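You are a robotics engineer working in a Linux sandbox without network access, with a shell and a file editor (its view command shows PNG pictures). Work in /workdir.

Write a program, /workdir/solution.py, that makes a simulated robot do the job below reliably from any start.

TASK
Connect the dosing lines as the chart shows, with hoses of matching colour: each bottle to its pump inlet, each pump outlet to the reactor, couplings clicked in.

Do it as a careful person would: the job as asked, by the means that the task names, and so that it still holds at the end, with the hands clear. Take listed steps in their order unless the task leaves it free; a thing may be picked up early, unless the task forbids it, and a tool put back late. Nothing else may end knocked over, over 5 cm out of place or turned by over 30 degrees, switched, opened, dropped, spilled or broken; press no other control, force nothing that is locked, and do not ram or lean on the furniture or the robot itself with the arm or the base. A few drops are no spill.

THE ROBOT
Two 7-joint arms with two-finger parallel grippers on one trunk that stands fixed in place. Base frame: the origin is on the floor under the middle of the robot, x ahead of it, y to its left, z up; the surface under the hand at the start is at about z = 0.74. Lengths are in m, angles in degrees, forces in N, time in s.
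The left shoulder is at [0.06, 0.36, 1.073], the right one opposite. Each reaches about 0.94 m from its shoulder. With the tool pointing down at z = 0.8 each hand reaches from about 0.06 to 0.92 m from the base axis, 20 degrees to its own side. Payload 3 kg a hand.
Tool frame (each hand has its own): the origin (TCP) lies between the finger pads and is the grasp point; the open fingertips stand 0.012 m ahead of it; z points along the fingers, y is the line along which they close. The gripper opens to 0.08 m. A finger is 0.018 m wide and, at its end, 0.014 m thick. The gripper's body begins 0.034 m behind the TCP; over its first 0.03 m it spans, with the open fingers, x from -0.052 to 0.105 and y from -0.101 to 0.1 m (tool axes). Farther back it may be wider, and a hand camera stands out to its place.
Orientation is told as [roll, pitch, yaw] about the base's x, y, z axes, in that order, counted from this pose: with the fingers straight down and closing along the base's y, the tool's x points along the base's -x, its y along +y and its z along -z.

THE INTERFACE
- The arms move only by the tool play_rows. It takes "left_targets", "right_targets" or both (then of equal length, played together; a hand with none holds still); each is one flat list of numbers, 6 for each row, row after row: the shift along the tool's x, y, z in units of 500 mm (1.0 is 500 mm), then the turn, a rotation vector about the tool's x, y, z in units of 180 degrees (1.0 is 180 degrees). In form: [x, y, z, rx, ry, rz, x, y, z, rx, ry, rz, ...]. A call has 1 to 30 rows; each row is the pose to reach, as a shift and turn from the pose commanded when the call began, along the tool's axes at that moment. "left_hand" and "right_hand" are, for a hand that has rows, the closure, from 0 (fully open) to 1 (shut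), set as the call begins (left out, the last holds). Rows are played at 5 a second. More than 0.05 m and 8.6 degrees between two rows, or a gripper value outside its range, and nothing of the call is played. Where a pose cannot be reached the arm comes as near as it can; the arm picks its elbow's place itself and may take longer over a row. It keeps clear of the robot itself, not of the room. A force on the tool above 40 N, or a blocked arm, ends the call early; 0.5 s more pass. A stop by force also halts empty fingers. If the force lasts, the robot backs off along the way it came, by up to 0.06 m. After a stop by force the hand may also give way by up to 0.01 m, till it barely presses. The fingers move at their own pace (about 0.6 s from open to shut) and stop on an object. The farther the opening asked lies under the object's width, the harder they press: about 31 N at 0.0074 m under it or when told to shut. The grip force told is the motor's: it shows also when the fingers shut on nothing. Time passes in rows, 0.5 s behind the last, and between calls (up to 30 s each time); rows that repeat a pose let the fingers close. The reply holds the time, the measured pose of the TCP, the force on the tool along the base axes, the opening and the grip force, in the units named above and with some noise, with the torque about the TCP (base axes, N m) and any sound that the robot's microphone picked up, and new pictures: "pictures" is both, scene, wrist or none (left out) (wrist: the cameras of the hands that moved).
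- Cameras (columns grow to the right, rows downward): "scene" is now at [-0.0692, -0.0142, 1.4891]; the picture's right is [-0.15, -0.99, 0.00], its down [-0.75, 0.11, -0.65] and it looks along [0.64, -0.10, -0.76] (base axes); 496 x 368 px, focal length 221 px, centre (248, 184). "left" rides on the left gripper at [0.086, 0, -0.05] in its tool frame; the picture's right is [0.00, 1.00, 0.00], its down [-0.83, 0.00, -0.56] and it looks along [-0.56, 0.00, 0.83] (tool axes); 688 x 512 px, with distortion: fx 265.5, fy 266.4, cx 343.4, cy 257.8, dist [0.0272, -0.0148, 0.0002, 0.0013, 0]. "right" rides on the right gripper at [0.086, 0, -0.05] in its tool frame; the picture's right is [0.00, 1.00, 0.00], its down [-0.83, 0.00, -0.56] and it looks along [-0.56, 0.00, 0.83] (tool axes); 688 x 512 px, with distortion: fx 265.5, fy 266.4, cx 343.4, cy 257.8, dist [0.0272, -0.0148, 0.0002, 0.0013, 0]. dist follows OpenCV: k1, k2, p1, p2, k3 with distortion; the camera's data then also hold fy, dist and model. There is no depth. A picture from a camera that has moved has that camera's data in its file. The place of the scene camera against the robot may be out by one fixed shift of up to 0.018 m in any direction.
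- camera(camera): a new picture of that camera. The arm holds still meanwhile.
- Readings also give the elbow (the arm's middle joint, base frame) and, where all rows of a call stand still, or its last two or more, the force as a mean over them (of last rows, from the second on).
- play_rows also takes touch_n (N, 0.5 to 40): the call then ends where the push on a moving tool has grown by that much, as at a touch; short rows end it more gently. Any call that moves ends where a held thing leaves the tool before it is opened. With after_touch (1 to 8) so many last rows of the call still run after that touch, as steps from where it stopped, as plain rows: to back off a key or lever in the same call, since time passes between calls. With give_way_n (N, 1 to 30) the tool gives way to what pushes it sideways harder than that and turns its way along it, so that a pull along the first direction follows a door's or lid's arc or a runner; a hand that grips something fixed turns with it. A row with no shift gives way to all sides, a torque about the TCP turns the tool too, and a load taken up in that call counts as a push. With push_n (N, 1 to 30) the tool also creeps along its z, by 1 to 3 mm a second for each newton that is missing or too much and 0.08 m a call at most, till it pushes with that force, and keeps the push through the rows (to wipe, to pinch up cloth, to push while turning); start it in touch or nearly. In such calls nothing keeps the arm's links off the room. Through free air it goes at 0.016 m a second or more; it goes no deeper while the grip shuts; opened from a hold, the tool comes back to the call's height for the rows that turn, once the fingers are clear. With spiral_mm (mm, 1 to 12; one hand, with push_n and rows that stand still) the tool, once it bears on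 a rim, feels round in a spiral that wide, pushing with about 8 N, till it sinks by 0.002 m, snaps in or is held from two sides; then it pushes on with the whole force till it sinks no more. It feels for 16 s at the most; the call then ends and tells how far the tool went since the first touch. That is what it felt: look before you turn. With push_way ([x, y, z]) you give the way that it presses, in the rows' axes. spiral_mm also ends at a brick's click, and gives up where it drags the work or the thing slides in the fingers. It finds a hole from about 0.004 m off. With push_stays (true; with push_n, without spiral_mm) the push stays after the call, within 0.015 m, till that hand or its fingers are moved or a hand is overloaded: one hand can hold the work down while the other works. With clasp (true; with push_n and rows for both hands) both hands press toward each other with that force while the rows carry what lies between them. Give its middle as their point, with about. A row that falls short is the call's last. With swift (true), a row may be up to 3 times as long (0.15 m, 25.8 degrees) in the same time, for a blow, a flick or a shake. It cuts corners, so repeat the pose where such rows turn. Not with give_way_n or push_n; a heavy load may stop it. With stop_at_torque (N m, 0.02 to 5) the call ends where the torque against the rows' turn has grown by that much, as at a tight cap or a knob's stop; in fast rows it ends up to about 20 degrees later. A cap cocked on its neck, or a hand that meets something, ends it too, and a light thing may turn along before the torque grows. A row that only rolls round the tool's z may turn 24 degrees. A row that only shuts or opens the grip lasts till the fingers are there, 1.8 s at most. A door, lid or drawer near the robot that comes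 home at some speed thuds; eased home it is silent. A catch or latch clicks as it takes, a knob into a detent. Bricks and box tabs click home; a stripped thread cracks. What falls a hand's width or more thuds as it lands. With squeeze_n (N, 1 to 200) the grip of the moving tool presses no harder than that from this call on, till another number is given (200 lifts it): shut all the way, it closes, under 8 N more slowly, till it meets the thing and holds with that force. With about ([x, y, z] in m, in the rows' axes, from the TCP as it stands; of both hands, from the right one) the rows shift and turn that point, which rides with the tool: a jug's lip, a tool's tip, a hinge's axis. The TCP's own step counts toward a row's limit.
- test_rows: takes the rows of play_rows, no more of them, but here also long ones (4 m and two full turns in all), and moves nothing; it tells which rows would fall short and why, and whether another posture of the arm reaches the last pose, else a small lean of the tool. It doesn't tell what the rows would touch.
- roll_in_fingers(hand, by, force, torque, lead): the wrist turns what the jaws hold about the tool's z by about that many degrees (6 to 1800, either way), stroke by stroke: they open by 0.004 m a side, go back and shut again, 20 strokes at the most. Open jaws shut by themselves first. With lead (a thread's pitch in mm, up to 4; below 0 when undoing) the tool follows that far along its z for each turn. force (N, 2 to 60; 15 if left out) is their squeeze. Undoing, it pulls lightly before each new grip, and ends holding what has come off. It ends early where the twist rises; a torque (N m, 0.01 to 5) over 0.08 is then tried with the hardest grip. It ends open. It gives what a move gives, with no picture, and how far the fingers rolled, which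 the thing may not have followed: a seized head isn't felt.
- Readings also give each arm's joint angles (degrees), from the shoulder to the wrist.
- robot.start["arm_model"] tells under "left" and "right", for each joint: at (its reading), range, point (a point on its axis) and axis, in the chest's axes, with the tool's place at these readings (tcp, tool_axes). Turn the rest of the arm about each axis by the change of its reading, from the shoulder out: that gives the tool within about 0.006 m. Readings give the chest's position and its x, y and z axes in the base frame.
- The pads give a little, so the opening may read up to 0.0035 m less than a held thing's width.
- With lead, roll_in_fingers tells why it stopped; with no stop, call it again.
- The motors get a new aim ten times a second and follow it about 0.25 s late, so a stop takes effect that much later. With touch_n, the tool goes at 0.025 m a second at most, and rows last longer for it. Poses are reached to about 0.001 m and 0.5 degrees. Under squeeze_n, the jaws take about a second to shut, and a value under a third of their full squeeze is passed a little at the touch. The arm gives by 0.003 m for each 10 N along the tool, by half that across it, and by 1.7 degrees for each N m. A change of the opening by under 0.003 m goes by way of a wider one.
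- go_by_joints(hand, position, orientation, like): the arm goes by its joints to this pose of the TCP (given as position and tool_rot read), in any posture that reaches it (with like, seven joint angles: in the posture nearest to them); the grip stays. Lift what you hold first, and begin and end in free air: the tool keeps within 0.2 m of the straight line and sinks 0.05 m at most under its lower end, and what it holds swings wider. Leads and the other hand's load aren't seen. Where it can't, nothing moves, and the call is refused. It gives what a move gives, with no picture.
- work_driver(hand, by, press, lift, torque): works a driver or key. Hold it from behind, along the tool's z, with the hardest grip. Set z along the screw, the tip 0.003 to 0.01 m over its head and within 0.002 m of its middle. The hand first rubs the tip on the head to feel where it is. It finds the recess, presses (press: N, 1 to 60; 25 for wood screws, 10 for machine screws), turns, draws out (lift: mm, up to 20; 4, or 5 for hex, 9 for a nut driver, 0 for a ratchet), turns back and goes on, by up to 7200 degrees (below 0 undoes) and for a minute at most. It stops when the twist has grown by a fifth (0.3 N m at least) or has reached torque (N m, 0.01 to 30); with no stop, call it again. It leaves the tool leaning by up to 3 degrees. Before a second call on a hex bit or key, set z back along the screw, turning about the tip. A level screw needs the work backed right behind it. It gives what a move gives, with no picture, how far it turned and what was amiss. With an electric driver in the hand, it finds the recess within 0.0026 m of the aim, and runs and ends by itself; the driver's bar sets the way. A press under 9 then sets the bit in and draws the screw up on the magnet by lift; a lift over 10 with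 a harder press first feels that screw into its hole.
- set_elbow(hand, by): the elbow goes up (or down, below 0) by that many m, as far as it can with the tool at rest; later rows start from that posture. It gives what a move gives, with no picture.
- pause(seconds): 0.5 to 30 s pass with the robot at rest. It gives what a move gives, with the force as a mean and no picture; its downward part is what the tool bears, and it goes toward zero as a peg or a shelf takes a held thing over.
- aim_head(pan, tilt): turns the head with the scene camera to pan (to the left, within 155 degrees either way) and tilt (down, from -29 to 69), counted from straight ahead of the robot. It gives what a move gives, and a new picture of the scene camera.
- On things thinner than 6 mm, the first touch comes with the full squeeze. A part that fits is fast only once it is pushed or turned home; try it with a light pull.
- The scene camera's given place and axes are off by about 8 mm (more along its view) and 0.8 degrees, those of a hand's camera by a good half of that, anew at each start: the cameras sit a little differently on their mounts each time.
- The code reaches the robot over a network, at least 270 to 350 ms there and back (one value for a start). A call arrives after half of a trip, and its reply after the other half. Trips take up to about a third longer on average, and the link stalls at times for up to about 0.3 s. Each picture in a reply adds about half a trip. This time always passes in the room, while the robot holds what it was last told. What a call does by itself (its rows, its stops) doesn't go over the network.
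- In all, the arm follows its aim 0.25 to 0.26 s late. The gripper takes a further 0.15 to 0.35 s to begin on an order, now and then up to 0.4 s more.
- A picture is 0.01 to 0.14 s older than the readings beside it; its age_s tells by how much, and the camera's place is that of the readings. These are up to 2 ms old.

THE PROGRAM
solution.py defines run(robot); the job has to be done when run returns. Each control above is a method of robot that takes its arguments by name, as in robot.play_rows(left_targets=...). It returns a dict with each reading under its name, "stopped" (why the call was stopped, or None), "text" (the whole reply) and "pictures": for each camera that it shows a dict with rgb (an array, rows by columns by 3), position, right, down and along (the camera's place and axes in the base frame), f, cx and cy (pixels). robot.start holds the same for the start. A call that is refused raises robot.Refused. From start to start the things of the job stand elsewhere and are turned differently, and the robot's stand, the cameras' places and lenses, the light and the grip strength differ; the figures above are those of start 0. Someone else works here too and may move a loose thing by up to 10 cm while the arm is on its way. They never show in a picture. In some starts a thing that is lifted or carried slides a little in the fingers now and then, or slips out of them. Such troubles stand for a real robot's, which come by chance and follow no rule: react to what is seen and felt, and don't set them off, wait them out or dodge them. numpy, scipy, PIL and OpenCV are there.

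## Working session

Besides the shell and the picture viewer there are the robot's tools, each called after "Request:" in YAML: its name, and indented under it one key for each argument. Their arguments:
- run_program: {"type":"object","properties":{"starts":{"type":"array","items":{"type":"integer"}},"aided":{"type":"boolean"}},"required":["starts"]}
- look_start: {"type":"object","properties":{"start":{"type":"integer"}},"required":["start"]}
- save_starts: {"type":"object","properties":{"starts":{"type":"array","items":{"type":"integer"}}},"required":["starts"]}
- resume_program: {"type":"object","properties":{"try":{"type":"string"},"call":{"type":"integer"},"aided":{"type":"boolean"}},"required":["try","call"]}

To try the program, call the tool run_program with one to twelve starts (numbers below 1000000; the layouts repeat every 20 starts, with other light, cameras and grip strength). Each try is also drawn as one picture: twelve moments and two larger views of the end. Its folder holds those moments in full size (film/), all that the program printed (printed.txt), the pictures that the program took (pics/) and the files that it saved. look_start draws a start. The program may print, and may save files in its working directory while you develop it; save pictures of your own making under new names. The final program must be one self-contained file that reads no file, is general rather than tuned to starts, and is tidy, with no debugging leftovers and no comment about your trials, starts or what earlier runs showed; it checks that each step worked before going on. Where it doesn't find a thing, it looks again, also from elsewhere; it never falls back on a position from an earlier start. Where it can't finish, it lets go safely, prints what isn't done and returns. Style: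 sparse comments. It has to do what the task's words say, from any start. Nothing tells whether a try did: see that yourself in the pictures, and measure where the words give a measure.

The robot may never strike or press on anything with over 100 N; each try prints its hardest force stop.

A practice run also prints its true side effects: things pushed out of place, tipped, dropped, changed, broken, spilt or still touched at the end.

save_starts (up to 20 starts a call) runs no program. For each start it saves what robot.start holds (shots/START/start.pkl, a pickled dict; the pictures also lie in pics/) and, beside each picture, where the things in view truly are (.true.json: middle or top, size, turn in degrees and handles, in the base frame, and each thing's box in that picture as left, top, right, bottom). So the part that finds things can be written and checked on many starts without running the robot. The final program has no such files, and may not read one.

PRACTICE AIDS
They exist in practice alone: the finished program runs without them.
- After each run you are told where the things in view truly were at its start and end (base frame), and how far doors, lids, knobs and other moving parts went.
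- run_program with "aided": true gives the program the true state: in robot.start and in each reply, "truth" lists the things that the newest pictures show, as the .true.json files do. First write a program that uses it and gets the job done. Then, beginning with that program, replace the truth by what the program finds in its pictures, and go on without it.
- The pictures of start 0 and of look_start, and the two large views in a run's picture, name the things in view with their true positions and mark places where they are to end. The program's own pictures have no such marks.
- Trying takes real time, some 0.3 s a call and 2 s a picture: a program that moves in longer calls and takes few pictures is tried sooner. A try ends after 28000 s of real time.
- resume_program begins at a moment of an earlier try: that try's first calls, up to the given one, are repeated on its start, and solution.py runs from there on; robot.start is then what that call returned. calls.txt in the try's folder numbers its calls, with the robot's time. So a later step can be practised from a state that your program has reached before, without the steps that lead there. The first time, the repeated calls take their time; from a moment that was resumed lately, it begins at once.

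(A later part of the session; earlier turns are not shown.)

View /workdir/dev/a.png

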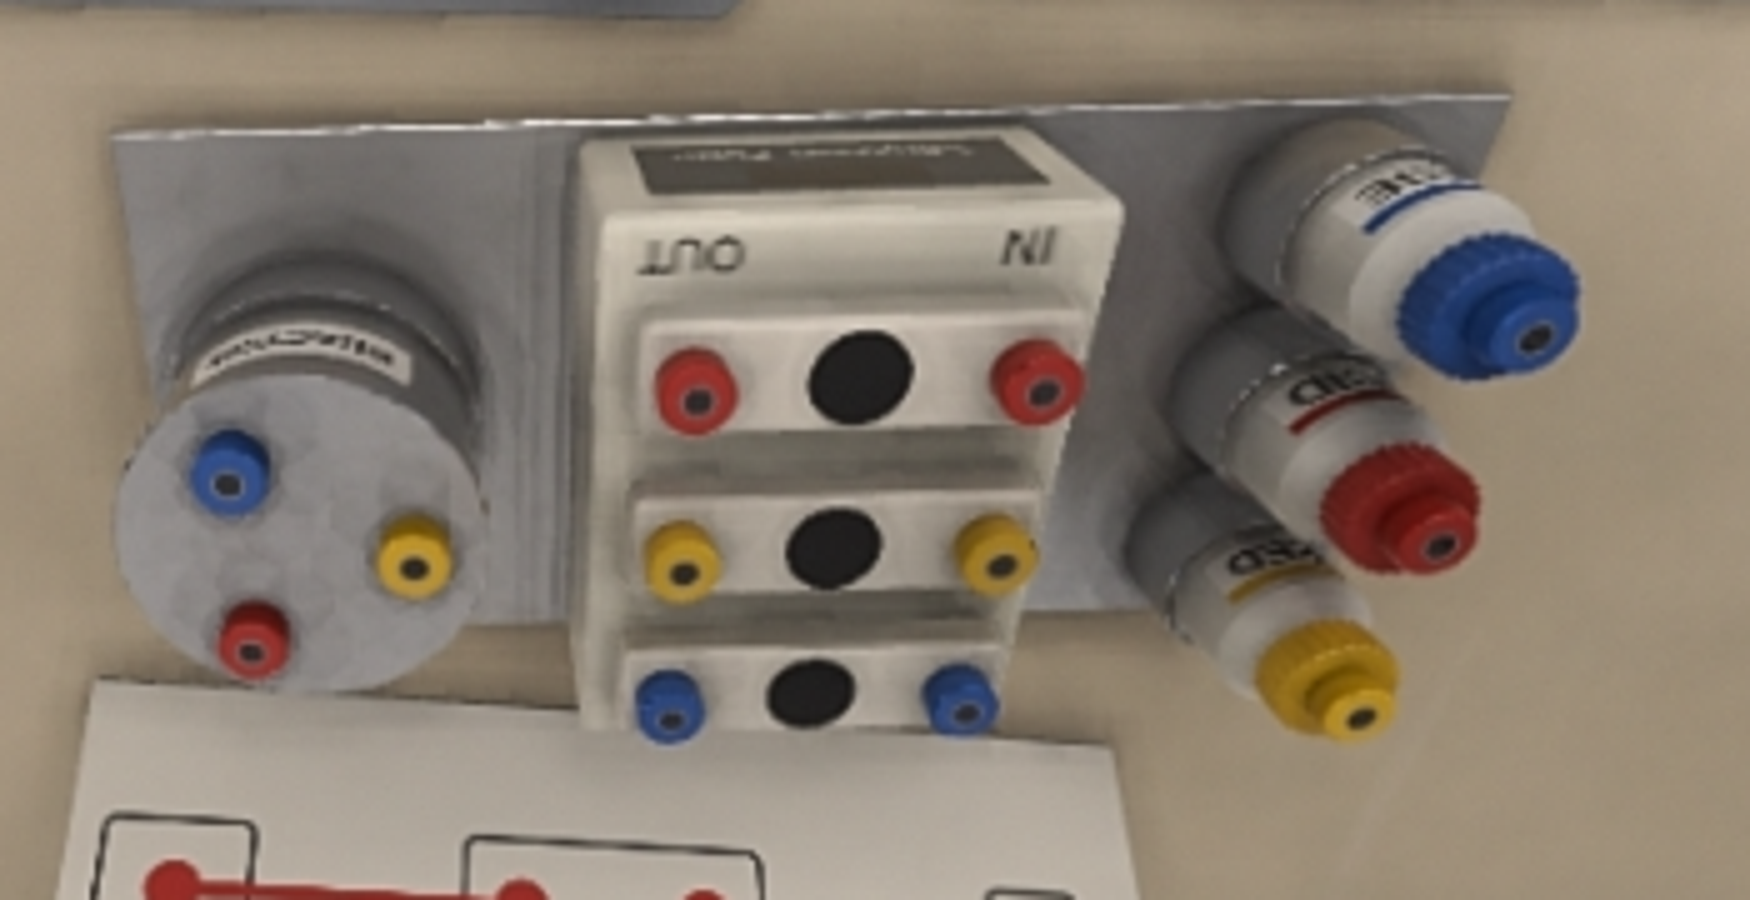

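View /workdir/dev/b.png

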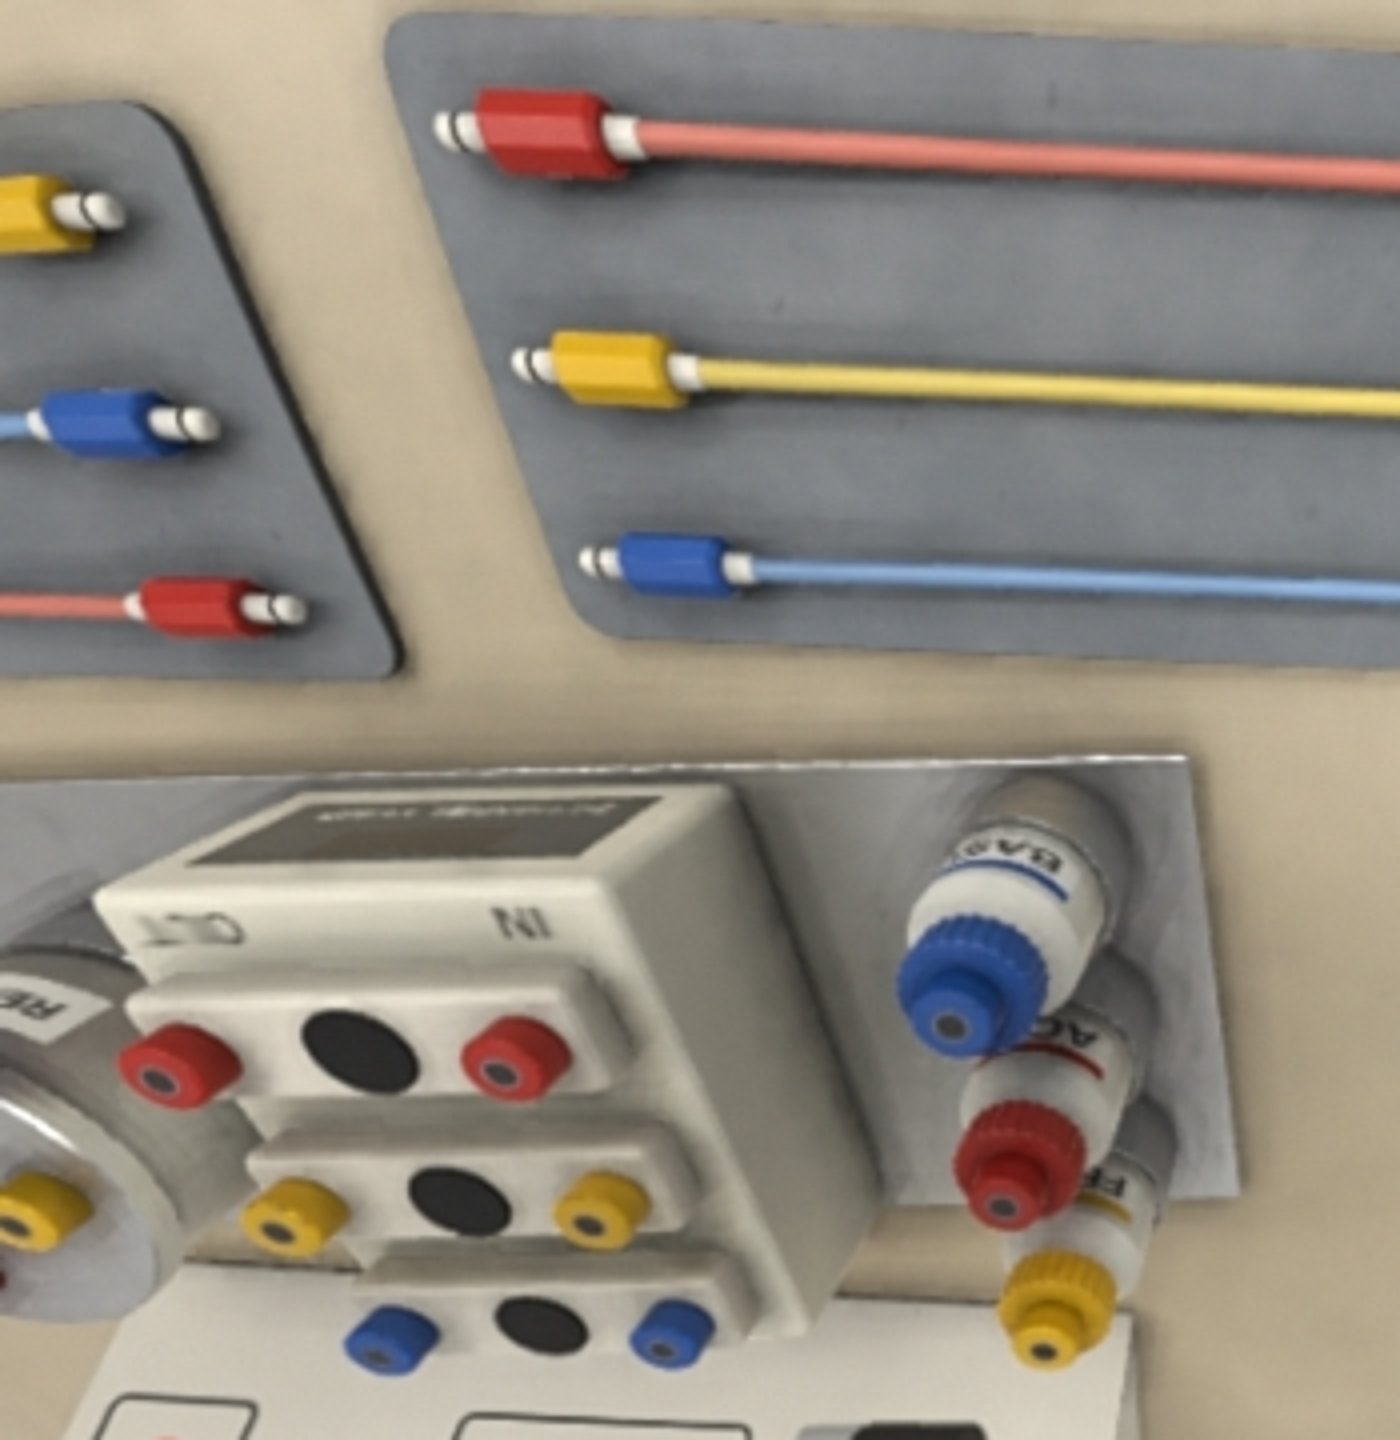

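View /workdir/dev/c.png

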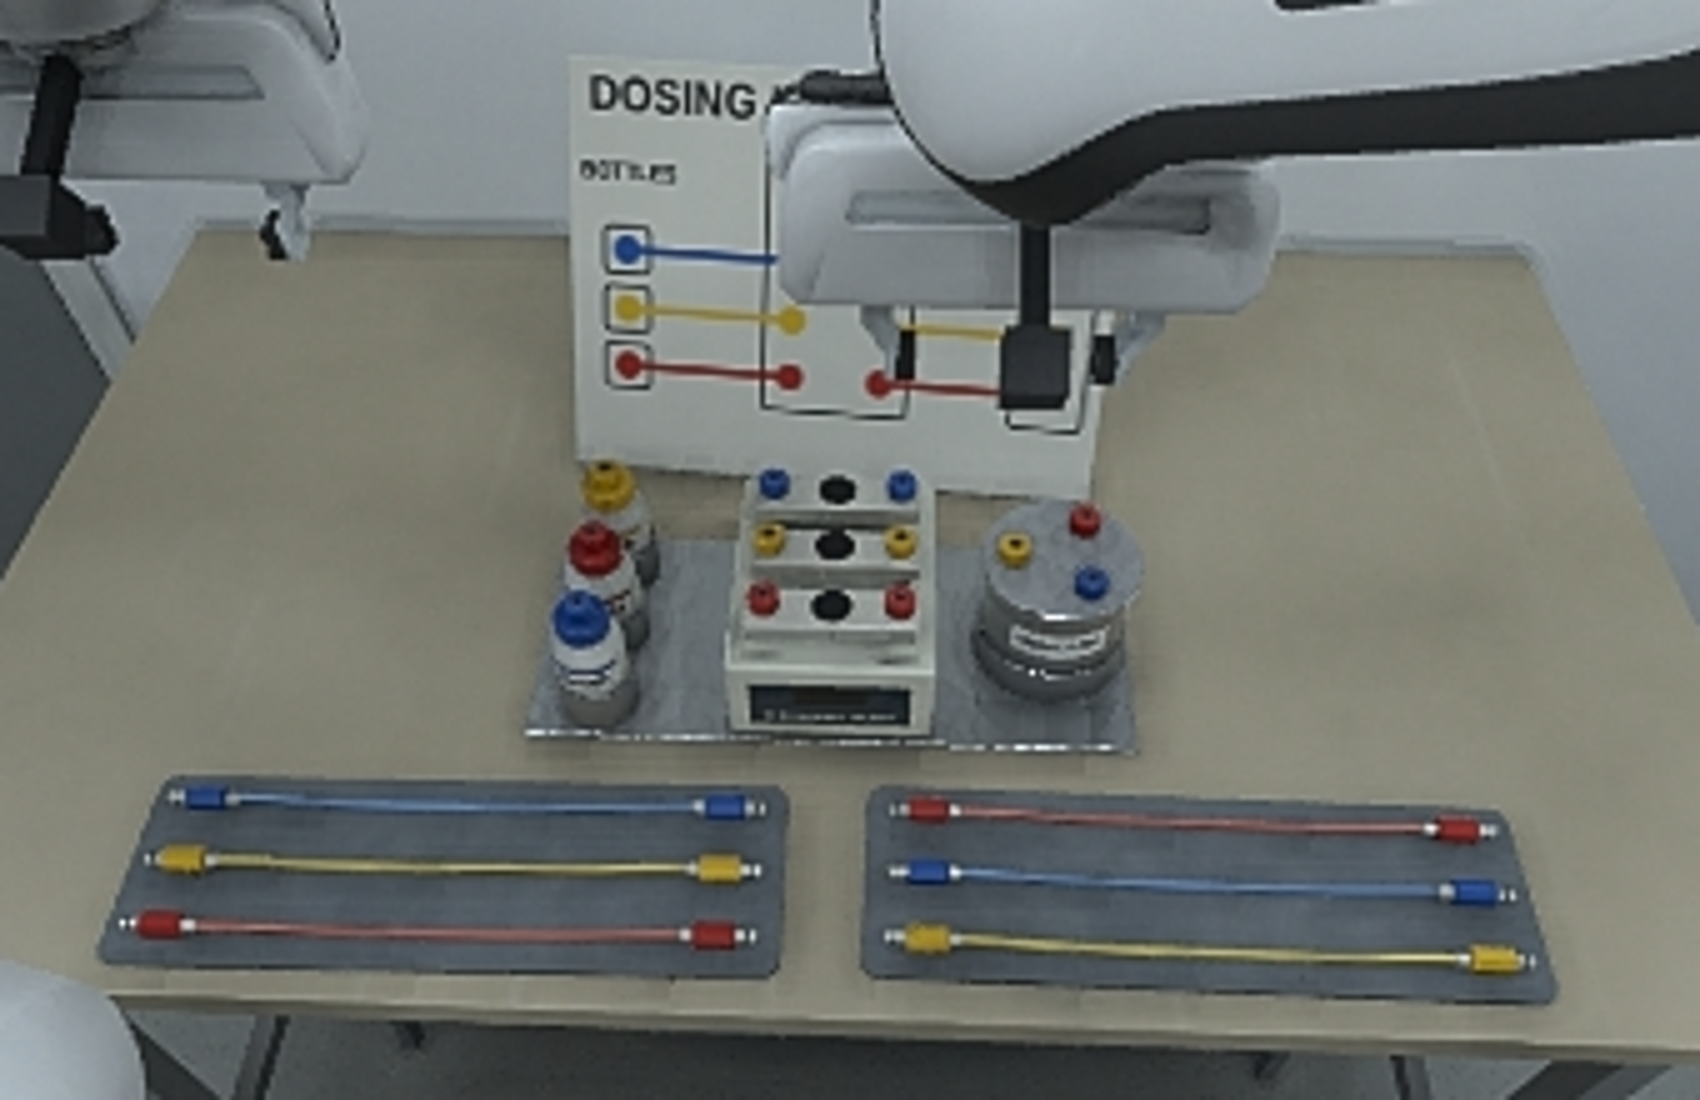

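```bash
cd /workdir; cat > dev/tri0.py <<'E'
import pickle, numpy as np, cv2
d=pickle.load(open('shots/0/start.pkl','rb'))['pictures']
def ray(c,uv):
    K=np.array([[c['f'],0,c['cx']],[0,c.get('fy',c['f']),c['cy']],[0,0,1]])
    p=cv2.undistortPoints(np.array([[uv]],float),K,np.array(c.get('dist',np.zeros(5)),float))[0,0]
    v=p[0]*c['right']+p[1]*c['down']+c['along']; return c['position'],v/np.linalg.norm(v)
def tri(rs):
    A=sum(np.eye(3)-np.outer(v,v) for o,v in rs); b=sum((np.eye(3)-np.outer(v,v))@o for o,v in rs)
    p=np.linalg.solve(A,b); return p,[np.linalg.norm(np.cross(p-o,v)) for o,v in rs]
R=lambda x,y:(250+x/5-.5,140+y/5-.5); L=lambda x,y:(x/4-.5,y/4-.5)
P={'b_blue':(R(1536,337),L(951,1026)),'b_red':(R(1441,545),L(1002,1207)),'b_yel':(R(1361,717),L(1044,1352)),
'in_red':(R(1044,393),L(501,1073)),'in_yel':(R(1002,565),L(590,1225)),'in_blue':(R(966,712),L(662,1350)),
'out_red':(R(698,400),L(159,1081)),'out_yel':(R(684,572),L(279,1231)),'out_blue':(R(671,719),L(377,1355)),'r_yel':(R(414,568),L(10,1224))}
for k,(a,b) in P.items():
    p,e=tri([ray(d['right'],a),ray(d['left'],b)]); print(k,p.round(4),np.round(e,4))
z=p[2]
for k,a in {'r_blue':R(227,485),'r_red':R(251,652),'lidL':R(116,530),'lidR':R(488,530),'portL':R(377,560),'portR':R(454,560)}.items():
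    o,v=ray(d['right'],a); print(k,(o+v*(z-o[2])/v[2]).round(4))
for k,(a,b) in {'pump corner in':(R(1122,205),L(603,885)),'pump corner out':(R(605,218),L(100,895)),'plate':(R(1510,97),L(1188,760)),'chart red':(R(703,905),None)}.items():
    if b: p,e=tri([ray(d['right'],a),ray(d['left'],b)]); print(k,p.round(4),np.round(e,4))
for k,(a,b) in {'chart in red':((391,323),(169,373)),'chart out red':((354,321),(124,371)),'chart out blue':((353,371),(100,434)),'chart r blue':((278,368),(11,429))}.items():
    p,e=tri([ray(d['right'],a),ray(d['left'],b)]); print(k,p.round(4),np.round(e,4))
for a in [(238,458),(494,468),(270,277),(472,289)]:
    print(ray(d['right'],a))
E
python3 dev/tri0.py; pip list 2>/dev/null | head -50
```

```text
b_blue [0.5836 0.0264 0.8505] [0.0044 0.0044]
b_red [0.6455 0.0278 0.8516] [0.0047 0.0047]
b_yel [0.7077 0.0292 0.8519] [0.0051 0.0051]
in_red [ 0.5978 -0.0945  0.8517] [0.0042 0.0042]
in_yel [ 0.6517 -0.093   0.852 ] [0.0047 0.0047]
in_blue [ 0.7055 -0.0918  0.8524] [0.005 0.005]
out_red [ 0.5989 -0.1849  0.8535] [0.0043 0.0043]
out_yel [ 0.6529 -0.1835  0.8533] [0.0045 0.0045]
out_blue [ 0.7069 -0.1825  0.8535] [0.0046 0.0046]
r_yel [ 0.6492 -0.2605  0.8557] [0.0039 0.0039]
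r_blue [ 0.618  -0.3108  0.8557]
r_red [ 0.6739 -0.3096  0.8557]
lidL [ 0.6321 -0.3428  0.8557]
lidR [ 0.6322 -0.2403  0.8557]
portL [ 0.642  -0.2713  0.8557]
portR [ 0.642  -0.2498  0.8557]
pump corner in [ 0.5594 -0.0722  0.8188] [0.0042 0.0042]
pump corner out [ 0.5613 -0.2089  0.8208] [0.004 0.004]
plate [0.5522 0.075  0.7413] [0.0044 0.0044]
chart in red [ 0.836  -0.1528  0.8178] [0.0055 0.0055]
chart out red [ 0.8301 -0.2243  0.818 ] [0.0053 0.0053]
chart out blue [ 0.8719 -0.2278  0.8945] [0.0049 0.0049]
chart r blue [ 0.8587 -0.3576  0.8973] [0.0049 0.0049]
(array([ 0.4407, -0.2451,  1.168 ]), array([ 0.90005287, -0.30228254, -0.31389505]))
(array([ 0.4407, -0.2451,  1.168 ]), array([ 0.87095804,  0.40209211, -0.28240755]))
(array([ 0.4407, -0.2451,  1.168 ]), array([ 0.59688917, -0.26647465, -0.75677908]))
(array([ 0.4407, -0.2451,  1.168 ]), array([ 0.59001897,  0.42997173, -0.6833754 ]))
```

```bash
cd /workdir; cat > dev/lib.py <<'E'
import pickle
import numpy as np
import cv2
from scipy.spatial.transform import Rotation as Rot

R0 = np.diag([-1.0, 1.0, -1.0])
SIDES = ("left", "right")
X, Y, Z = np.eye(3)


def unit(v):
    return np.asarray(v, float) / np.linalg.norm(v)


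def rot(axis, deg):
    return Rot.from_rotvec(unit(axis) * np.radians(deg)).as_matrix()


def rpy(r, p, y):
    return Rot.from_euler("xyz", [r, p, y], degrees=True).as_matrix() @ R0


def angle(A, B):
    return np.degrees(Rot.from_matrix(A.T @ B).magnitude())


def between(a, b, t):
    w = Rot.from_matrix(a[1].T @ b[1]).as_rotvec()
    return a[0] + t * (b[0] - a[0]), a[1] @ Rot.from_rotvec(t * w).as_matrix()


class Bot:
    def __init__(self, robot):
        self.robot = robot
        self.r = robot.start
        self.log = []
        self.keep(robot.start)

    def keep(self, r):
        self.r = r
        if r.get("pictures"):
            self.log.append({k: v for k, v in r.items() if k != "arm_model"})
        return r

    def save(self):
        pickle.dump(self.log, open("log.pkl", "wb"))

    def pose(self, s):
        return np.array(self.r[s + "_position"], float), rpy(*self.r[s + "_tool_rot"])

    def rows(self, s, poses):
        p0, A = self.pose(s)
        out = []
        for p, B in poses:
            out += list(A.T @ (p - p0) / 0.5) + list(Rot.from_matrix(A.T @ B).as_rotvec() / np.pi)
        return [float(v) for v in out]

    def move(self, left=None, right=None, step=0.035, turn=7.0, hold=0, **kw):
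        goal = {s: g for s, g in (("left", left), ("right", right)) if g is not None}
        goal = {s: [(np.array(p, float), B) for p, B in (g if isinstance(g, list) else [g])] for s, g in goal.items()}
        m = max(len(g) for g in goal.values())
        last = {s: self.pose(s) for s in goal}
        path = {s: [] for s in goal}
        for i in range(m):
            nxt = {s: g[min(i, len(g) - 1)] for s, g in goal.items()}
            n = max(int(np.ceil(max(np.linalg.norm(nxt[s][0] - last[s][0]) / step, angle(nxt[s][1], last[s][1]) / turn, 1e-6))) for s in goal)
            for s in goal:
                path[s] += [between(last[s], nxt[s], (k + 1) / n) for k in range(n)]
            last = nxt
        for s in goal:
            path[s] += [last[s]] * hold
        n = len(next(iter(path.values())))
        pics = kw.pop("pictures", None)
        size = int(np.ceil(n / np.ceil(n / 22)))
        for i in range(0, n, size):
            a = dict(kw)
            if pics and i + size >= n:
                a["pictures"] = pics
            for s in goal:
                a[s + "_targets"] = self.rows(s, path[s][i:i + size])
            r = self.keep(self.robot.play_rows(**a))
            if r["stopped"]:
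                print("STOPPED", r["stopped"])
                break
        for s in goal:
            p, A = self.pose(s)
            e = (np.linalg.norm(p - last[s][0]), angle(A, last[s][1]))
            if e[0] > 0.003 or e[1] > 1.5:
                print("  short", s, np.round(e, 4))
        return self.r

    def grip(self, left=None, right=None, n=4, **kw):
        a = dict(kw)
        for s, v in (("left", left), ("right", right)):
            if v is not None:
                a[s + "_targets"] = [0.0] * 6 * n
                a[s + "_hand"] = float(v)
        return self.keep(self.robot.play_rows(**a))

    def look(self, cam):
        return self.keep(self.robot.camera(camera=cam))

    def show(self, tag=""):
        print("---", tag)
        print(self.r["text"])
E
cat > dev/e1.py <<'E'


def run(robot):
    b = Bot(robot)
    T = robot.start["truth"]
    print(type(T), T if not isinstance(T, list) else T[:2])
    b.move(left=([0.45, 0.12, 1.05], rpy(0, 0, 0)), right=([0.42, -0.12, 1.12], rpy(60, 0, 0)), pictures="both")
    b.show("look at hand")
    b.move(right=([0.42, -0.10, 1.10], rpy(85, 0, 0)), pictures="wrist")
    b.move(left=([0.45, 0.12, 1.05], rpy(0, 0, 90)), left_hand=0.7, pictures="scene")
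    b.look("right")
    b.show("yaw")
    b.move(right=([0.45, -0.3, 1.1], rpy(0, 0, 0)))
    c = np.array([0.505, 0.294, 0.754])
    c = np.array([0.411, 0.297, 0.754])
    A = rpy(0, 0, 87.6)
    b.move(left=(c + [0, 0, 0.08], A), left_hand=0.55, pictures="wrist")
    b.move(left=(c + [0, 0, 0.006], A), step=0.02, pictures="wrist")
    b.show("down")
    b.grip(left=1.0, pictures="wrist")
    b.show("gripped")
    b.move(left=(c + [0, -0.02, 0.10], A), pictures="both")
    b.show("lifted")
    b.move(left=(c + [0, -0.10, 0.20], rot(X, -45) @ A), pictures="both")
    b.show("45")
    b.move(left=(c + [0, -0.15, 0.20], rot(X, -85) @ A), right=([0.39, -0.12, 1.0], rpy(40, 0, 0)), pictures="both")
    b.show("85")
    b.move(left=(c + [0, -0.15, 0.40], rot(X, -85) @ A), pictures="scene")
    b.look("right")
    b.show("high")
    b.save()
E
cat dev/lib.py dev/e1.py > solution.py
```

```text
(no output)
```

Request:
run_program:
  starts: [0]
  aided: true

```text
start 0: the program crashed; ended at 9 s after 4 calls; force stops 0; side effects: none; picture: runs/003_start0/film.png
truly, at the start (base frame, m): red hose middle [0.404, 0.118, 0.75]; red coupling middle [0.411, 0.297, 0.754], turned 132.0 degrees; red coupling middle [0.396, -0.062, 0.754], turned 130.0 degrees; yellow hose middle [0.451, 0.116, 0.75]; yellow coupling middle [0.458, 0.295, 0.754], turned 132.0 degrees; yellow coupling middle [0.443, -0.064, 0.754], turned 130.0 degrees; blue hose middle [0.498, 0.114, 0.75]; blue coupling middle [0.505, 0.294, 0.754], turned 132.0 degrees; blue coupling middle [0.49, -0.066, 0.754], turned 130.0 degrees; yellow hose middle [0.402, -0.371, 0.75]; yellow coupling middle [0.407, -0.191, 0.754], turned 133.0 degrees; yellow coupling middle [0.396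, -0.551, 0.754], turned 131.0 degrees; blue hose middle [0.449, -0.372, 0.75]; blue coupling middle [0.454, -0.192, 0.754], turned 133.0 degrees; blue coupling middle [0.443, -0.552, 0.754], turned 131.0 degrees; red hose middle [0.496, -0.374, 0.75]
truly, at the end (base frame, m): red hose middle [0.404, 0.118, 0.75]; red coupling middle [0.411, 0.297, 0.754], turned 132.0 degrees; red coupling middle [0.396, -0.062, 0.754], turned 130.0 degrees; yellow hose middle [0.451, 0.116, 0.75]; yellow coupling middle [0.458, 0.295, 0.754], turned 132.0 degrees; yellow coupling middle [0.443, -0.064, 0.754], turned 130.0 degrees; blue hose middle [0.498, 0.114, 0.75]; blue coupling middle [0.505, 0.294, 0.754], turned 132.0 degrees; blue coupling middle [0.49, -0.066, 0.754], turned 130.0 degrees; yellow hose middle [0.402, -0.371, 0.75]; yellow coupling middle [0.407, -0.191, 0.754], turned 133.0 degrees; yellow coupling middle [0.396, -0.551, 0.754], turned 131.0 degrees; blue hose middle [0.449, -0.372, 0.75]; blue coupling middle [0.454, -0.192, 0.754], turned 133.0 degrees; blue coupling middle [0.443, -0.552, 0.754], turned 131.0 degrees; red hose middle [0.496, -0.374, 0.75]
<class 'list'> [{'name': 'red hose', 'centre': [0.404, 0.118, 0.75], 'corners': [[0.397, -0.037, 0.754], [0.397, -0.037, 0.754], [0.41, 0.272, 0.754], [0.41, 0.272, 0.754]], 'top_z': 0.754}, {'name': 'red coupling', 'centre': [0.411, 0.297, 0.754], 'size': [0.016, 0.016, 0.04], 'yaw': 132.0, 'tilt': 90, 'foot_top_z': [0.746, 0.762]}]
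--- look at hand
clock: 2.5
left_position: [0.4499, 0.1206, 1.0499]
left_tool_rot: [0.0, 0.0, 0.0]
left_contact_force: [-0.3, -1.2, 0.0]
left_moment: [-0.04, 0.04, -0.01]
left_finger_gap: 0.0801
left_grasp_force: 0.0
left_joint angles: [23.1, -14.2, 8.2, 137.4, 2.4, 56.6, 29.7]
left_elbow: [0.0602, 0.3456, 1.3972]
right_position: [0.4199, -0.1208, 1.121]
right_tool_rot: [59.8, -0.2, -0.1]
right_contact_force: [0.1, 0.9, 0.2]
right_moment: [-0.03, 0.01, 0.0]
right_finger_gap: 0.0797
right_grasp_force: 0.0
right_joint angles: [23.1, -29.0, -6.5, 151.2, 68.0, 59.0, -22.1]
right_elbow: [-0.0111, -0.4002, 1.3899]
left joints allow a turn about the tool's z of: [250.0, -90.0]
right joints allow a turn about the tool's z of: [140.0, -190.0]
chest position: [-0.0, 0.0, 1.0729]
chest axes: [[1.0, 0.0, 0.0], [0.0, 1.0, -0.0001], [0.0, 0.0001, 1.0]]
head pan, tilt: [-8.5, 49.5]
--- yaw
taken
Traceback (most recent call last):
  File "solution.py", line 118, in run
    b.move(right=([0.45, -0.3, 1.1], rpy(0, 0, 0)))
    ~~~~~~^^^^^^^^^^^^^^^^^^^^^^^^^^^^^^^^^^^^^^^^^
  File "solution.py", line 62, in move
    last = {s: self.pose(s) for s in goal}
               ~~~~~~~~~^^^
  File "solution.py", line 49, in pose
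    return np.array(self.r[s + "_position"], float), rpy(*self.r[s + "_tool_rot"])
                    ~~~~~~^^^^^^^^^^^^^^^^^
KeyError: 'right_position'
```

```bash
cd /workdir; python3 - <<'E'
s=open('dev/lib.py').read()
s=s.replace("""        self.r = r
        if r.get("pictures"):
            self.log.append({k: v for k, v in r.items() if k != "arm_model"})
        return r
""","""        self.r = {**{k: v for k, v in self.r.items() if k.startswith(SIDES) or k == "clock"}, **r}
        if r.get("pictures"):
            self.log.append({k: v for k, v in self.r.items() if k != "arm_model"})
        return self.r
""")
s=s.replace("""        print("---", tag)
        print(self.r["text"])""","""        print("---", tag)
        skip = ("chest", "head", "elbow", "allow", "moment")
        print(" | ".join(l for l in self.r["text"].split("\\n") if not any(k in l for k in skip)))""")
open('dev/lib.py','w').write(s)
s=open('dev/e1.py').read()
s=s.replace("""    T = robot.start["truth"]
    print(type(T), T if not isinstance(T, list) else T[:2])
""","")
open('dev/e1.py','w').write(s)
E
cat dev/lib.py dev/e1.py > solution.py
```

```text
(no output)
```

Request:
run_program:
  starts: [0]
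  aided: true

```text
start 0: the program ran to its end; ended at 30 s after 13 calls; force stops 0; side effects: dp red hose0 a is still touched; picture: runs/004_start0/film.png
truly, at the start (base frame, m): red hose middle [0.404, 0.118, 0.75]; red coupling middle [0.411, 0.297, 0.754], turned 132.0 degrees; red coupling middle [0.396, -0.062, 0.754], turned 130.0 degrees; yellow hose middle [0.451, 0.116, 0.75]; yellow coupling middle [0.458, 0.295, 0.754], turned 132.0 degrees; yellow coupling middle [0.443, -0.064, 0.754], turned 130.0 degrees; blue hose middle [0.498, 0.114, 0.75]; blue coupling middle [0.505, 0.294, 0.754], turned 132.0 degrees; blue coupling middle [0.49, -0.066, 0.754], turned 130.0 degrees; yellow hose middle [0.402, -0.371, 0.75]; yellow coupling middle [0.407, -0.191, 0.754], turned 133.0 degrees; yellow coupling middle [0.396, -0.551, 0.754], turned 131.0 degrees; blue hose middle [0.449, -0.372, 0.75]; blue coupling middle [0.454, -0.192, 0.754], turned 133.0 degrees; blue coupling middle [0.443, -0.552, 0.754], turned 131.0 degrees; red hose middle [0.496, -0.374, 0.75]
truly, at the end (base frame, m): red hose middle [0.4, 0.06, 1.099]; red coupling middle [0.411, 0.142, 1.154], turned -90.0 degrees; red coupling middle [0.393, 0.016, 0.931], turned -105.0 degrees; yellow hose middle [0.451, 0.116, 0.75]; yellow coupling middle [0.458, 0.295, 0.754], turned 131.0 degrees; yellow coupling middle [0.443, -0.064, 0.754], turned 129.0 degrees; blue hose middle [0.498, 0.114, 0.75]; blue coupling middle [0.505, 0.294, 0.754], turned 131.0 degrees; blue coupling middle [0.49, -0.066, 0.754], turned 129.0 degrees; yellow hose middle [0.402, -0.371, 0.75]; yellow coupling middle [0.407, -0.191, 0.754], turned 133.0 degrees; yellow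 coupling middle [0.396, -0.551, 0.754], turned 131.0 degrees; blue hose middle [0.449, -0.372, 0.75]; blue coupling middle [0.454, -0.192, 0.754], turned 133.0 degrees; blue coupling middle [0.443, -0.552, 0.754], turned 131.0 degrees; red hose middle [0.496, -0.374, 0.75]
[0.4102, 0.2981, 0.7597] | left_tool_rot: [0.3, -0.3, 87.7] | left_contact_force: [-0.6, -0.5, -0.2] | left_finger_gap: 0.0355 | left_grasp_force: 0.1 | left_joint angles: [10.4, 17.8, -0.7, 160.5, -2.1, 2.0, 99.6] | right_position: [0.45, -0.2989, 1.0994] | right_tool_rot: [0.3, -0.1, -0.1] | right_contact_force: [-0.1, -1.3, -0.5] | right_finger_gap: 0.0797 | right_grasp_force: 0.1 | right_joint angles: [1.2, -28.5, 6.8, 142.8, 3.9, 65.5, 5.7]
--- gripped
clock: 19.3 | left_position: [0.41, 0.2981, 0.7597] | left_tool_rot: [0.2, -0.4, 87.7] | left_contact_force: [0.1, 0.4, 0.1] | left_mean force: [-0.07, -0.09, -0.1] | left_finger_gap: 0.0147 | left_grasp_force: 31.3 | left_joint angles: [10.7, 17.8, -0.9, 160.6, -2.2, 1.9, 99.6] | right_position: [0.45, -0.299, 1.0994] | right_tool_rot: [0.3, -0.1, -0.1] | right_contact_force: [0.1, -0.4, -1.1] | right_mean force: [0.11, -0.16, -0.08] | right_finger_gap: 0.0797 | right_grasp_force: 0.1 | right_joint angles: [1.2, -28.5, 6.8, 142.8, 3.9, 65.5, 5.6]
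--- lifted
clock: 21.0 | left_position: [0.4105, 0.2768, 0.853] | left_tool_rot: [0.2, 0.1, 87.6] | left_contact_force: [-0.3, -0.2, -0.8] | left_finger_gap: 0.0147 | left_grasp_force: 30.7 | left_joint angles: [12.1, -3.3, 1.3, 163.4, 0.7, 20.1, 100.4] | right_position: [0.4503, -0.2989, 1.0992] | right_tool_rot: [0.4, 0.0, -0.1] | right_contact_force: [0.5, 0.0, 0.2] | right_finger_gap: 0.0797 | right_grasp_force: 0.1 | right_joint angles: [1.2, -28.5, 6.8, 142.8, 4.0, 65.5, 5.6]
--- 45
clock: 23.6 | left_position: [0.4117, 0.196, 0.9554] | left_tool_rot: [-3.1, 44.9, 86.1] | left_contact_force: [-0.1, -0.7, -0.4] | left_finger_gap: 0.0147 | left_grasp_force: 31.2 | left_joint angles: [25.7, -16.5, -14.0, 159.6, 63.3, 45.7, 49.3] | right_position: [0.4501, -0.299, 1.0993] | right_tool_rot: [0.4, -0.1, -0.1] | right_contact_force: [1.0, 0.2, 0.2] | right_finger_gap: 0.0797 | right_grasp_force: 0.0 | right_joint angles: [1.2, -28.5, 6.8, 142.8, 3.9, 65.5, 5.6]
--- 85
clock: 27.0 | left_position: [0.4113, 0.1479, 0.9553] | left_tool_rot: [-24.9, 84.4, 64.9] | left_contact_force: [0.0, -0.5, 0.0] | left_finger_gap: 0.0147 | left_grasp_force: 30.6 | left_joint angles: [25.6, 4.2, -23.3, 154.9, 91.0, 86.0, 19.0] | right_position: [0.3895, -0.1197, 1.0008] | right_tool_rot: [39.7, -0.1, 0.1] | right_contact_force: [-0.1, -0.6, -0.5] | right_finger_gap: 0.0797 | right_grasp_force: 0.0 | right_joint angles: [27.2, -23.2, 0.6, 159.0, 60.4, 40.7, -18.8]
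--- high
taken
```

View /workdir/runs/004_start0/film.png

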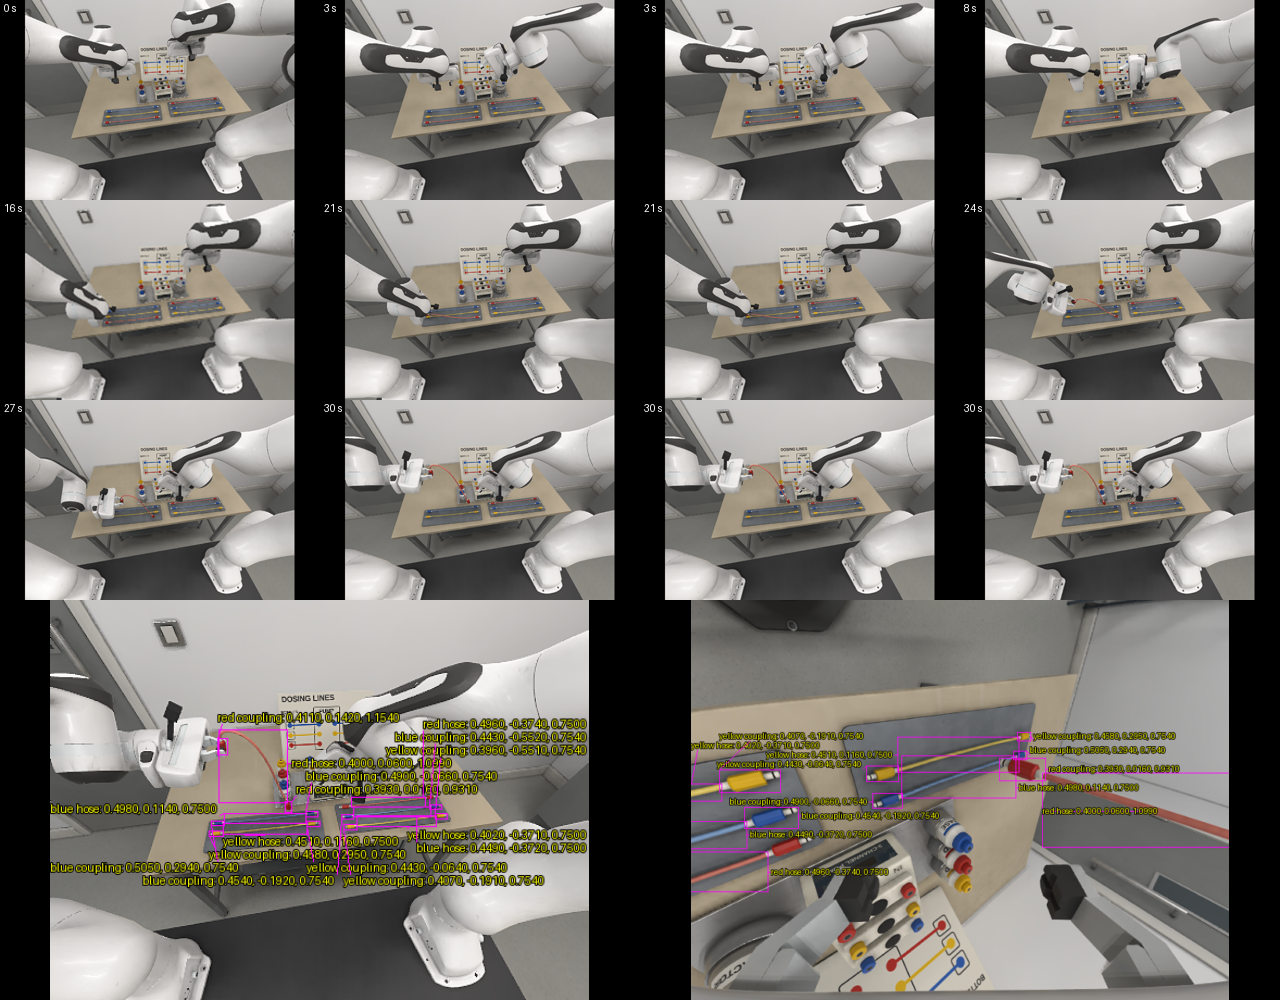

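```bash
cd /workdir; ls runs/004_start0 runs/004_start0/*/ | grep -v json; cat runs/004_start0/calls.txt | cut -c1-200
```

```text
runs/004_start0:
calls.txt
film
film.png
log.pkl
pics
printed.txt
solution.py

runs/004_start0/film/:
00_0s.png
01_3s.png
02_3s.png
03_8s.png
04_16s.png
05_21s.png
06_21s.png
07_24s.png
08_27s.png
09_30s.png
10_30s.png
11_30s.png

runs/004_start0/pics/:
000_left.png
000_right.png
000_scene.png
001_left.png
001_right.png
001_scene.png
002_right.png
003_scene.png
004_right.png
006_left.png
008_left.png
009_left.png
010_left.png
010_scene.png
011_left.png
011_scene.png
012_left.png
012_right.png
012_scene.png
013_scene.png
014_right.png
1 2.5 s play_rows
2 4.7 s play_rows
3 8.4 s play_rows
4 8.9 s camera
5 12.6 s play_rows
6 15.2 s play_rows
7 17.1 s play_rows
8 19.3 s play_rows
9 21.0 s play_rows
10 23.6 s play_rows
11 27.0 s play_rows
12 29.6 s play_rows
13 30.1 s camera
```

```bash
cd /workdir; cat > dev/mont.py <<'E'
import sys
from PIL import Image, ImageDraw
# usage: mont.py out cols scale file[:x0,y0,x1,y1] ...
out,cols,sc=sys.argv[1],int(sys.argv[2]),float(sys.argv[3])
ims=[]
for f in sys.argv[4:]:
    n,_,c=f.partition(':')
    im=Image.open(n).convert('RGB')
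    if c: im=im.crop(tuple(map(int,c.split(','))))
    im=im.resize((int(im.width*sc),int(im.height*sc)),Image.BICUBIC)
    ImageDraw.Draw(im).text((3,3),n.split('/')[-1],fill=(255,0,255))
    ims.append(im)
w=max(i.width for i in ims);h=max(i.height for i in ims)
W=Image.new('RGB',(w*cols,h*((len(ims)+cols-1)//cols)))
for k,i in enumerate(ims): W.paste(i,((k%cols)*w,(k//cols)*h))
W.save(out)
E
P=runs/004_start0/pics; python3 dev/mont.py dev/a.png 2 1 $P/002_right.png $P/004_right.png $P/006_left.png $P/009_left.png $P/011_left.png $P/012_left.png
```

```text
(no output)
```

View /workdir/dev/a.png

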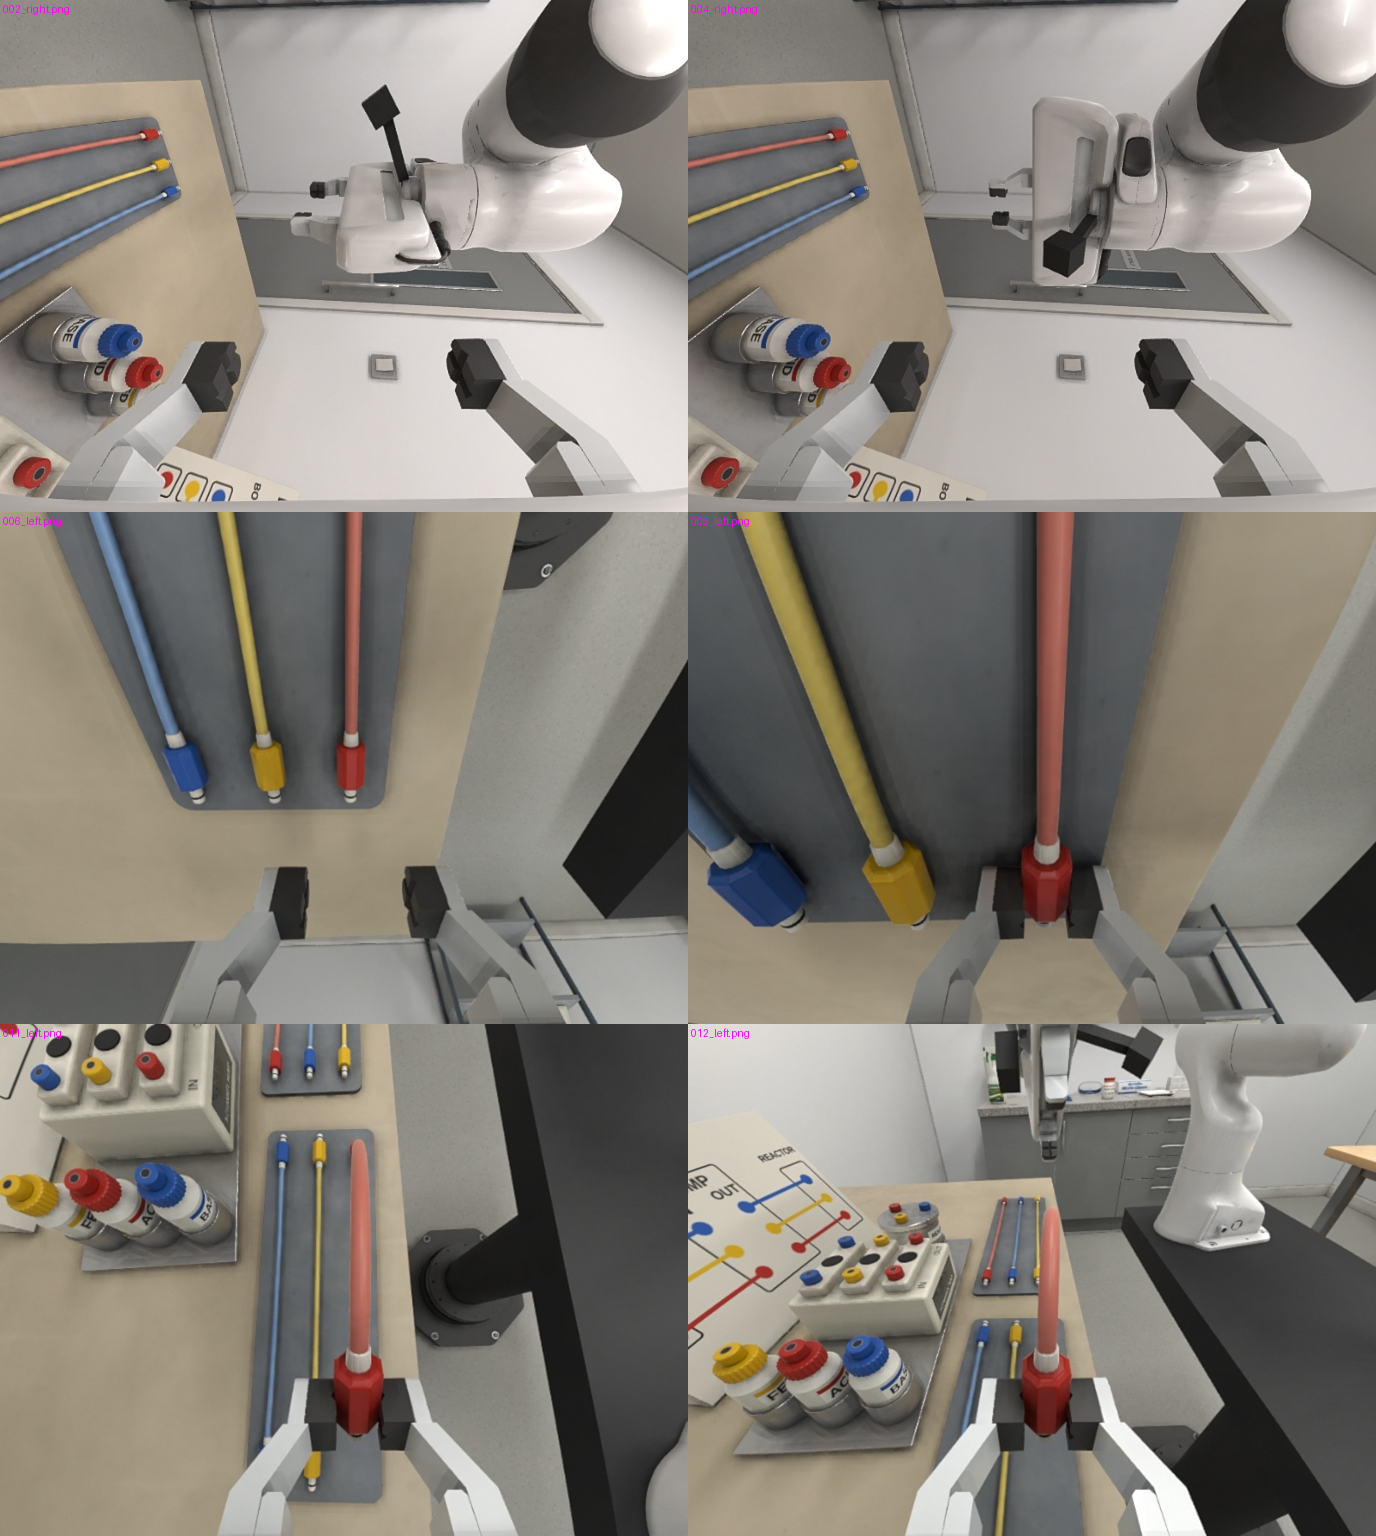

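```bash
cd /workdir; cat > dev/e2.py <<'E'


def frame(az, tilt):
    """Camera side toward azimuth az; tilt > 0 leans the wrist toward the camera side."""
    return rot(Z, az - 180) @ rot(Y, -tilt) @ R0


def view(target, az, tilt, dist):
    A = frame(az, tilt)
    cam = np.array(target) - dist * (A @ unit([-0.56, 0, 0.83]))
    return cam - A @ np.array([0.086, 0, -0.05]), A


def run(robot):
    import time
    t0 = time.time()
    b = Bot(robot)
    c = np.array([0.652, -0.138, 0.852])
    b.move(right=([0.45, -0.45, 1.1], rpy(0, 0, 0)))
    for s, sg in (("left", 1), ("right", -1)):
        for az, tilt, d in ((180, -15, 0.25), (180 - 70 * sg, 15, 0.27), (180 + 50 * sg, -10, 0.25), (180 - 20 * sg, 20, 0.27), (180 - 80 * sg, -35, 0.22)):
            b.move(**{s: view(c + [0, 0.0, 0], az, tilt, d)}, hold=1, pictures="wrist")
            print(s, az, tilt, b.r[s + "_position"], b.r[s + "_joint angles"])
        b.move(**{s: ([0.5, 0.35 * sg, 1.1], rpy(0, 0, 0))})
    print("real", time.time() - t0)
    p = np.array([0.6, 0.33, 0.80])
    b.move(left=(p + [0, 0, 0.1], frame(180, 0)), left_hand=0.8)
    for az, tilt in ((180, 0), (180, 20), (180, 30), (180, 40), (180, 50), (270, -45), (270, -55), (270, -60), (270, -65), (270, -70)):
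        A = frame(az, tilt)
        b.move(left=(p + [0, 0, 0.05], A))
        b.move(left=(p, A))
        b.move(left=(p - [0, 0, 0.07], A), step=0.004, touch_n=4)
        print(az, tilt, b.r["left_position"], b.r["left_contact_force"], b.r["left_moment"], b.r["left_joint angles"])
        b.move(left=(p + [0, 0, 0.05], A))
    print("real", time.time() - t0)
    b.save()
E
cat dev/lib.py dev/e2.py > solution.py
```

```text
(no output)
```

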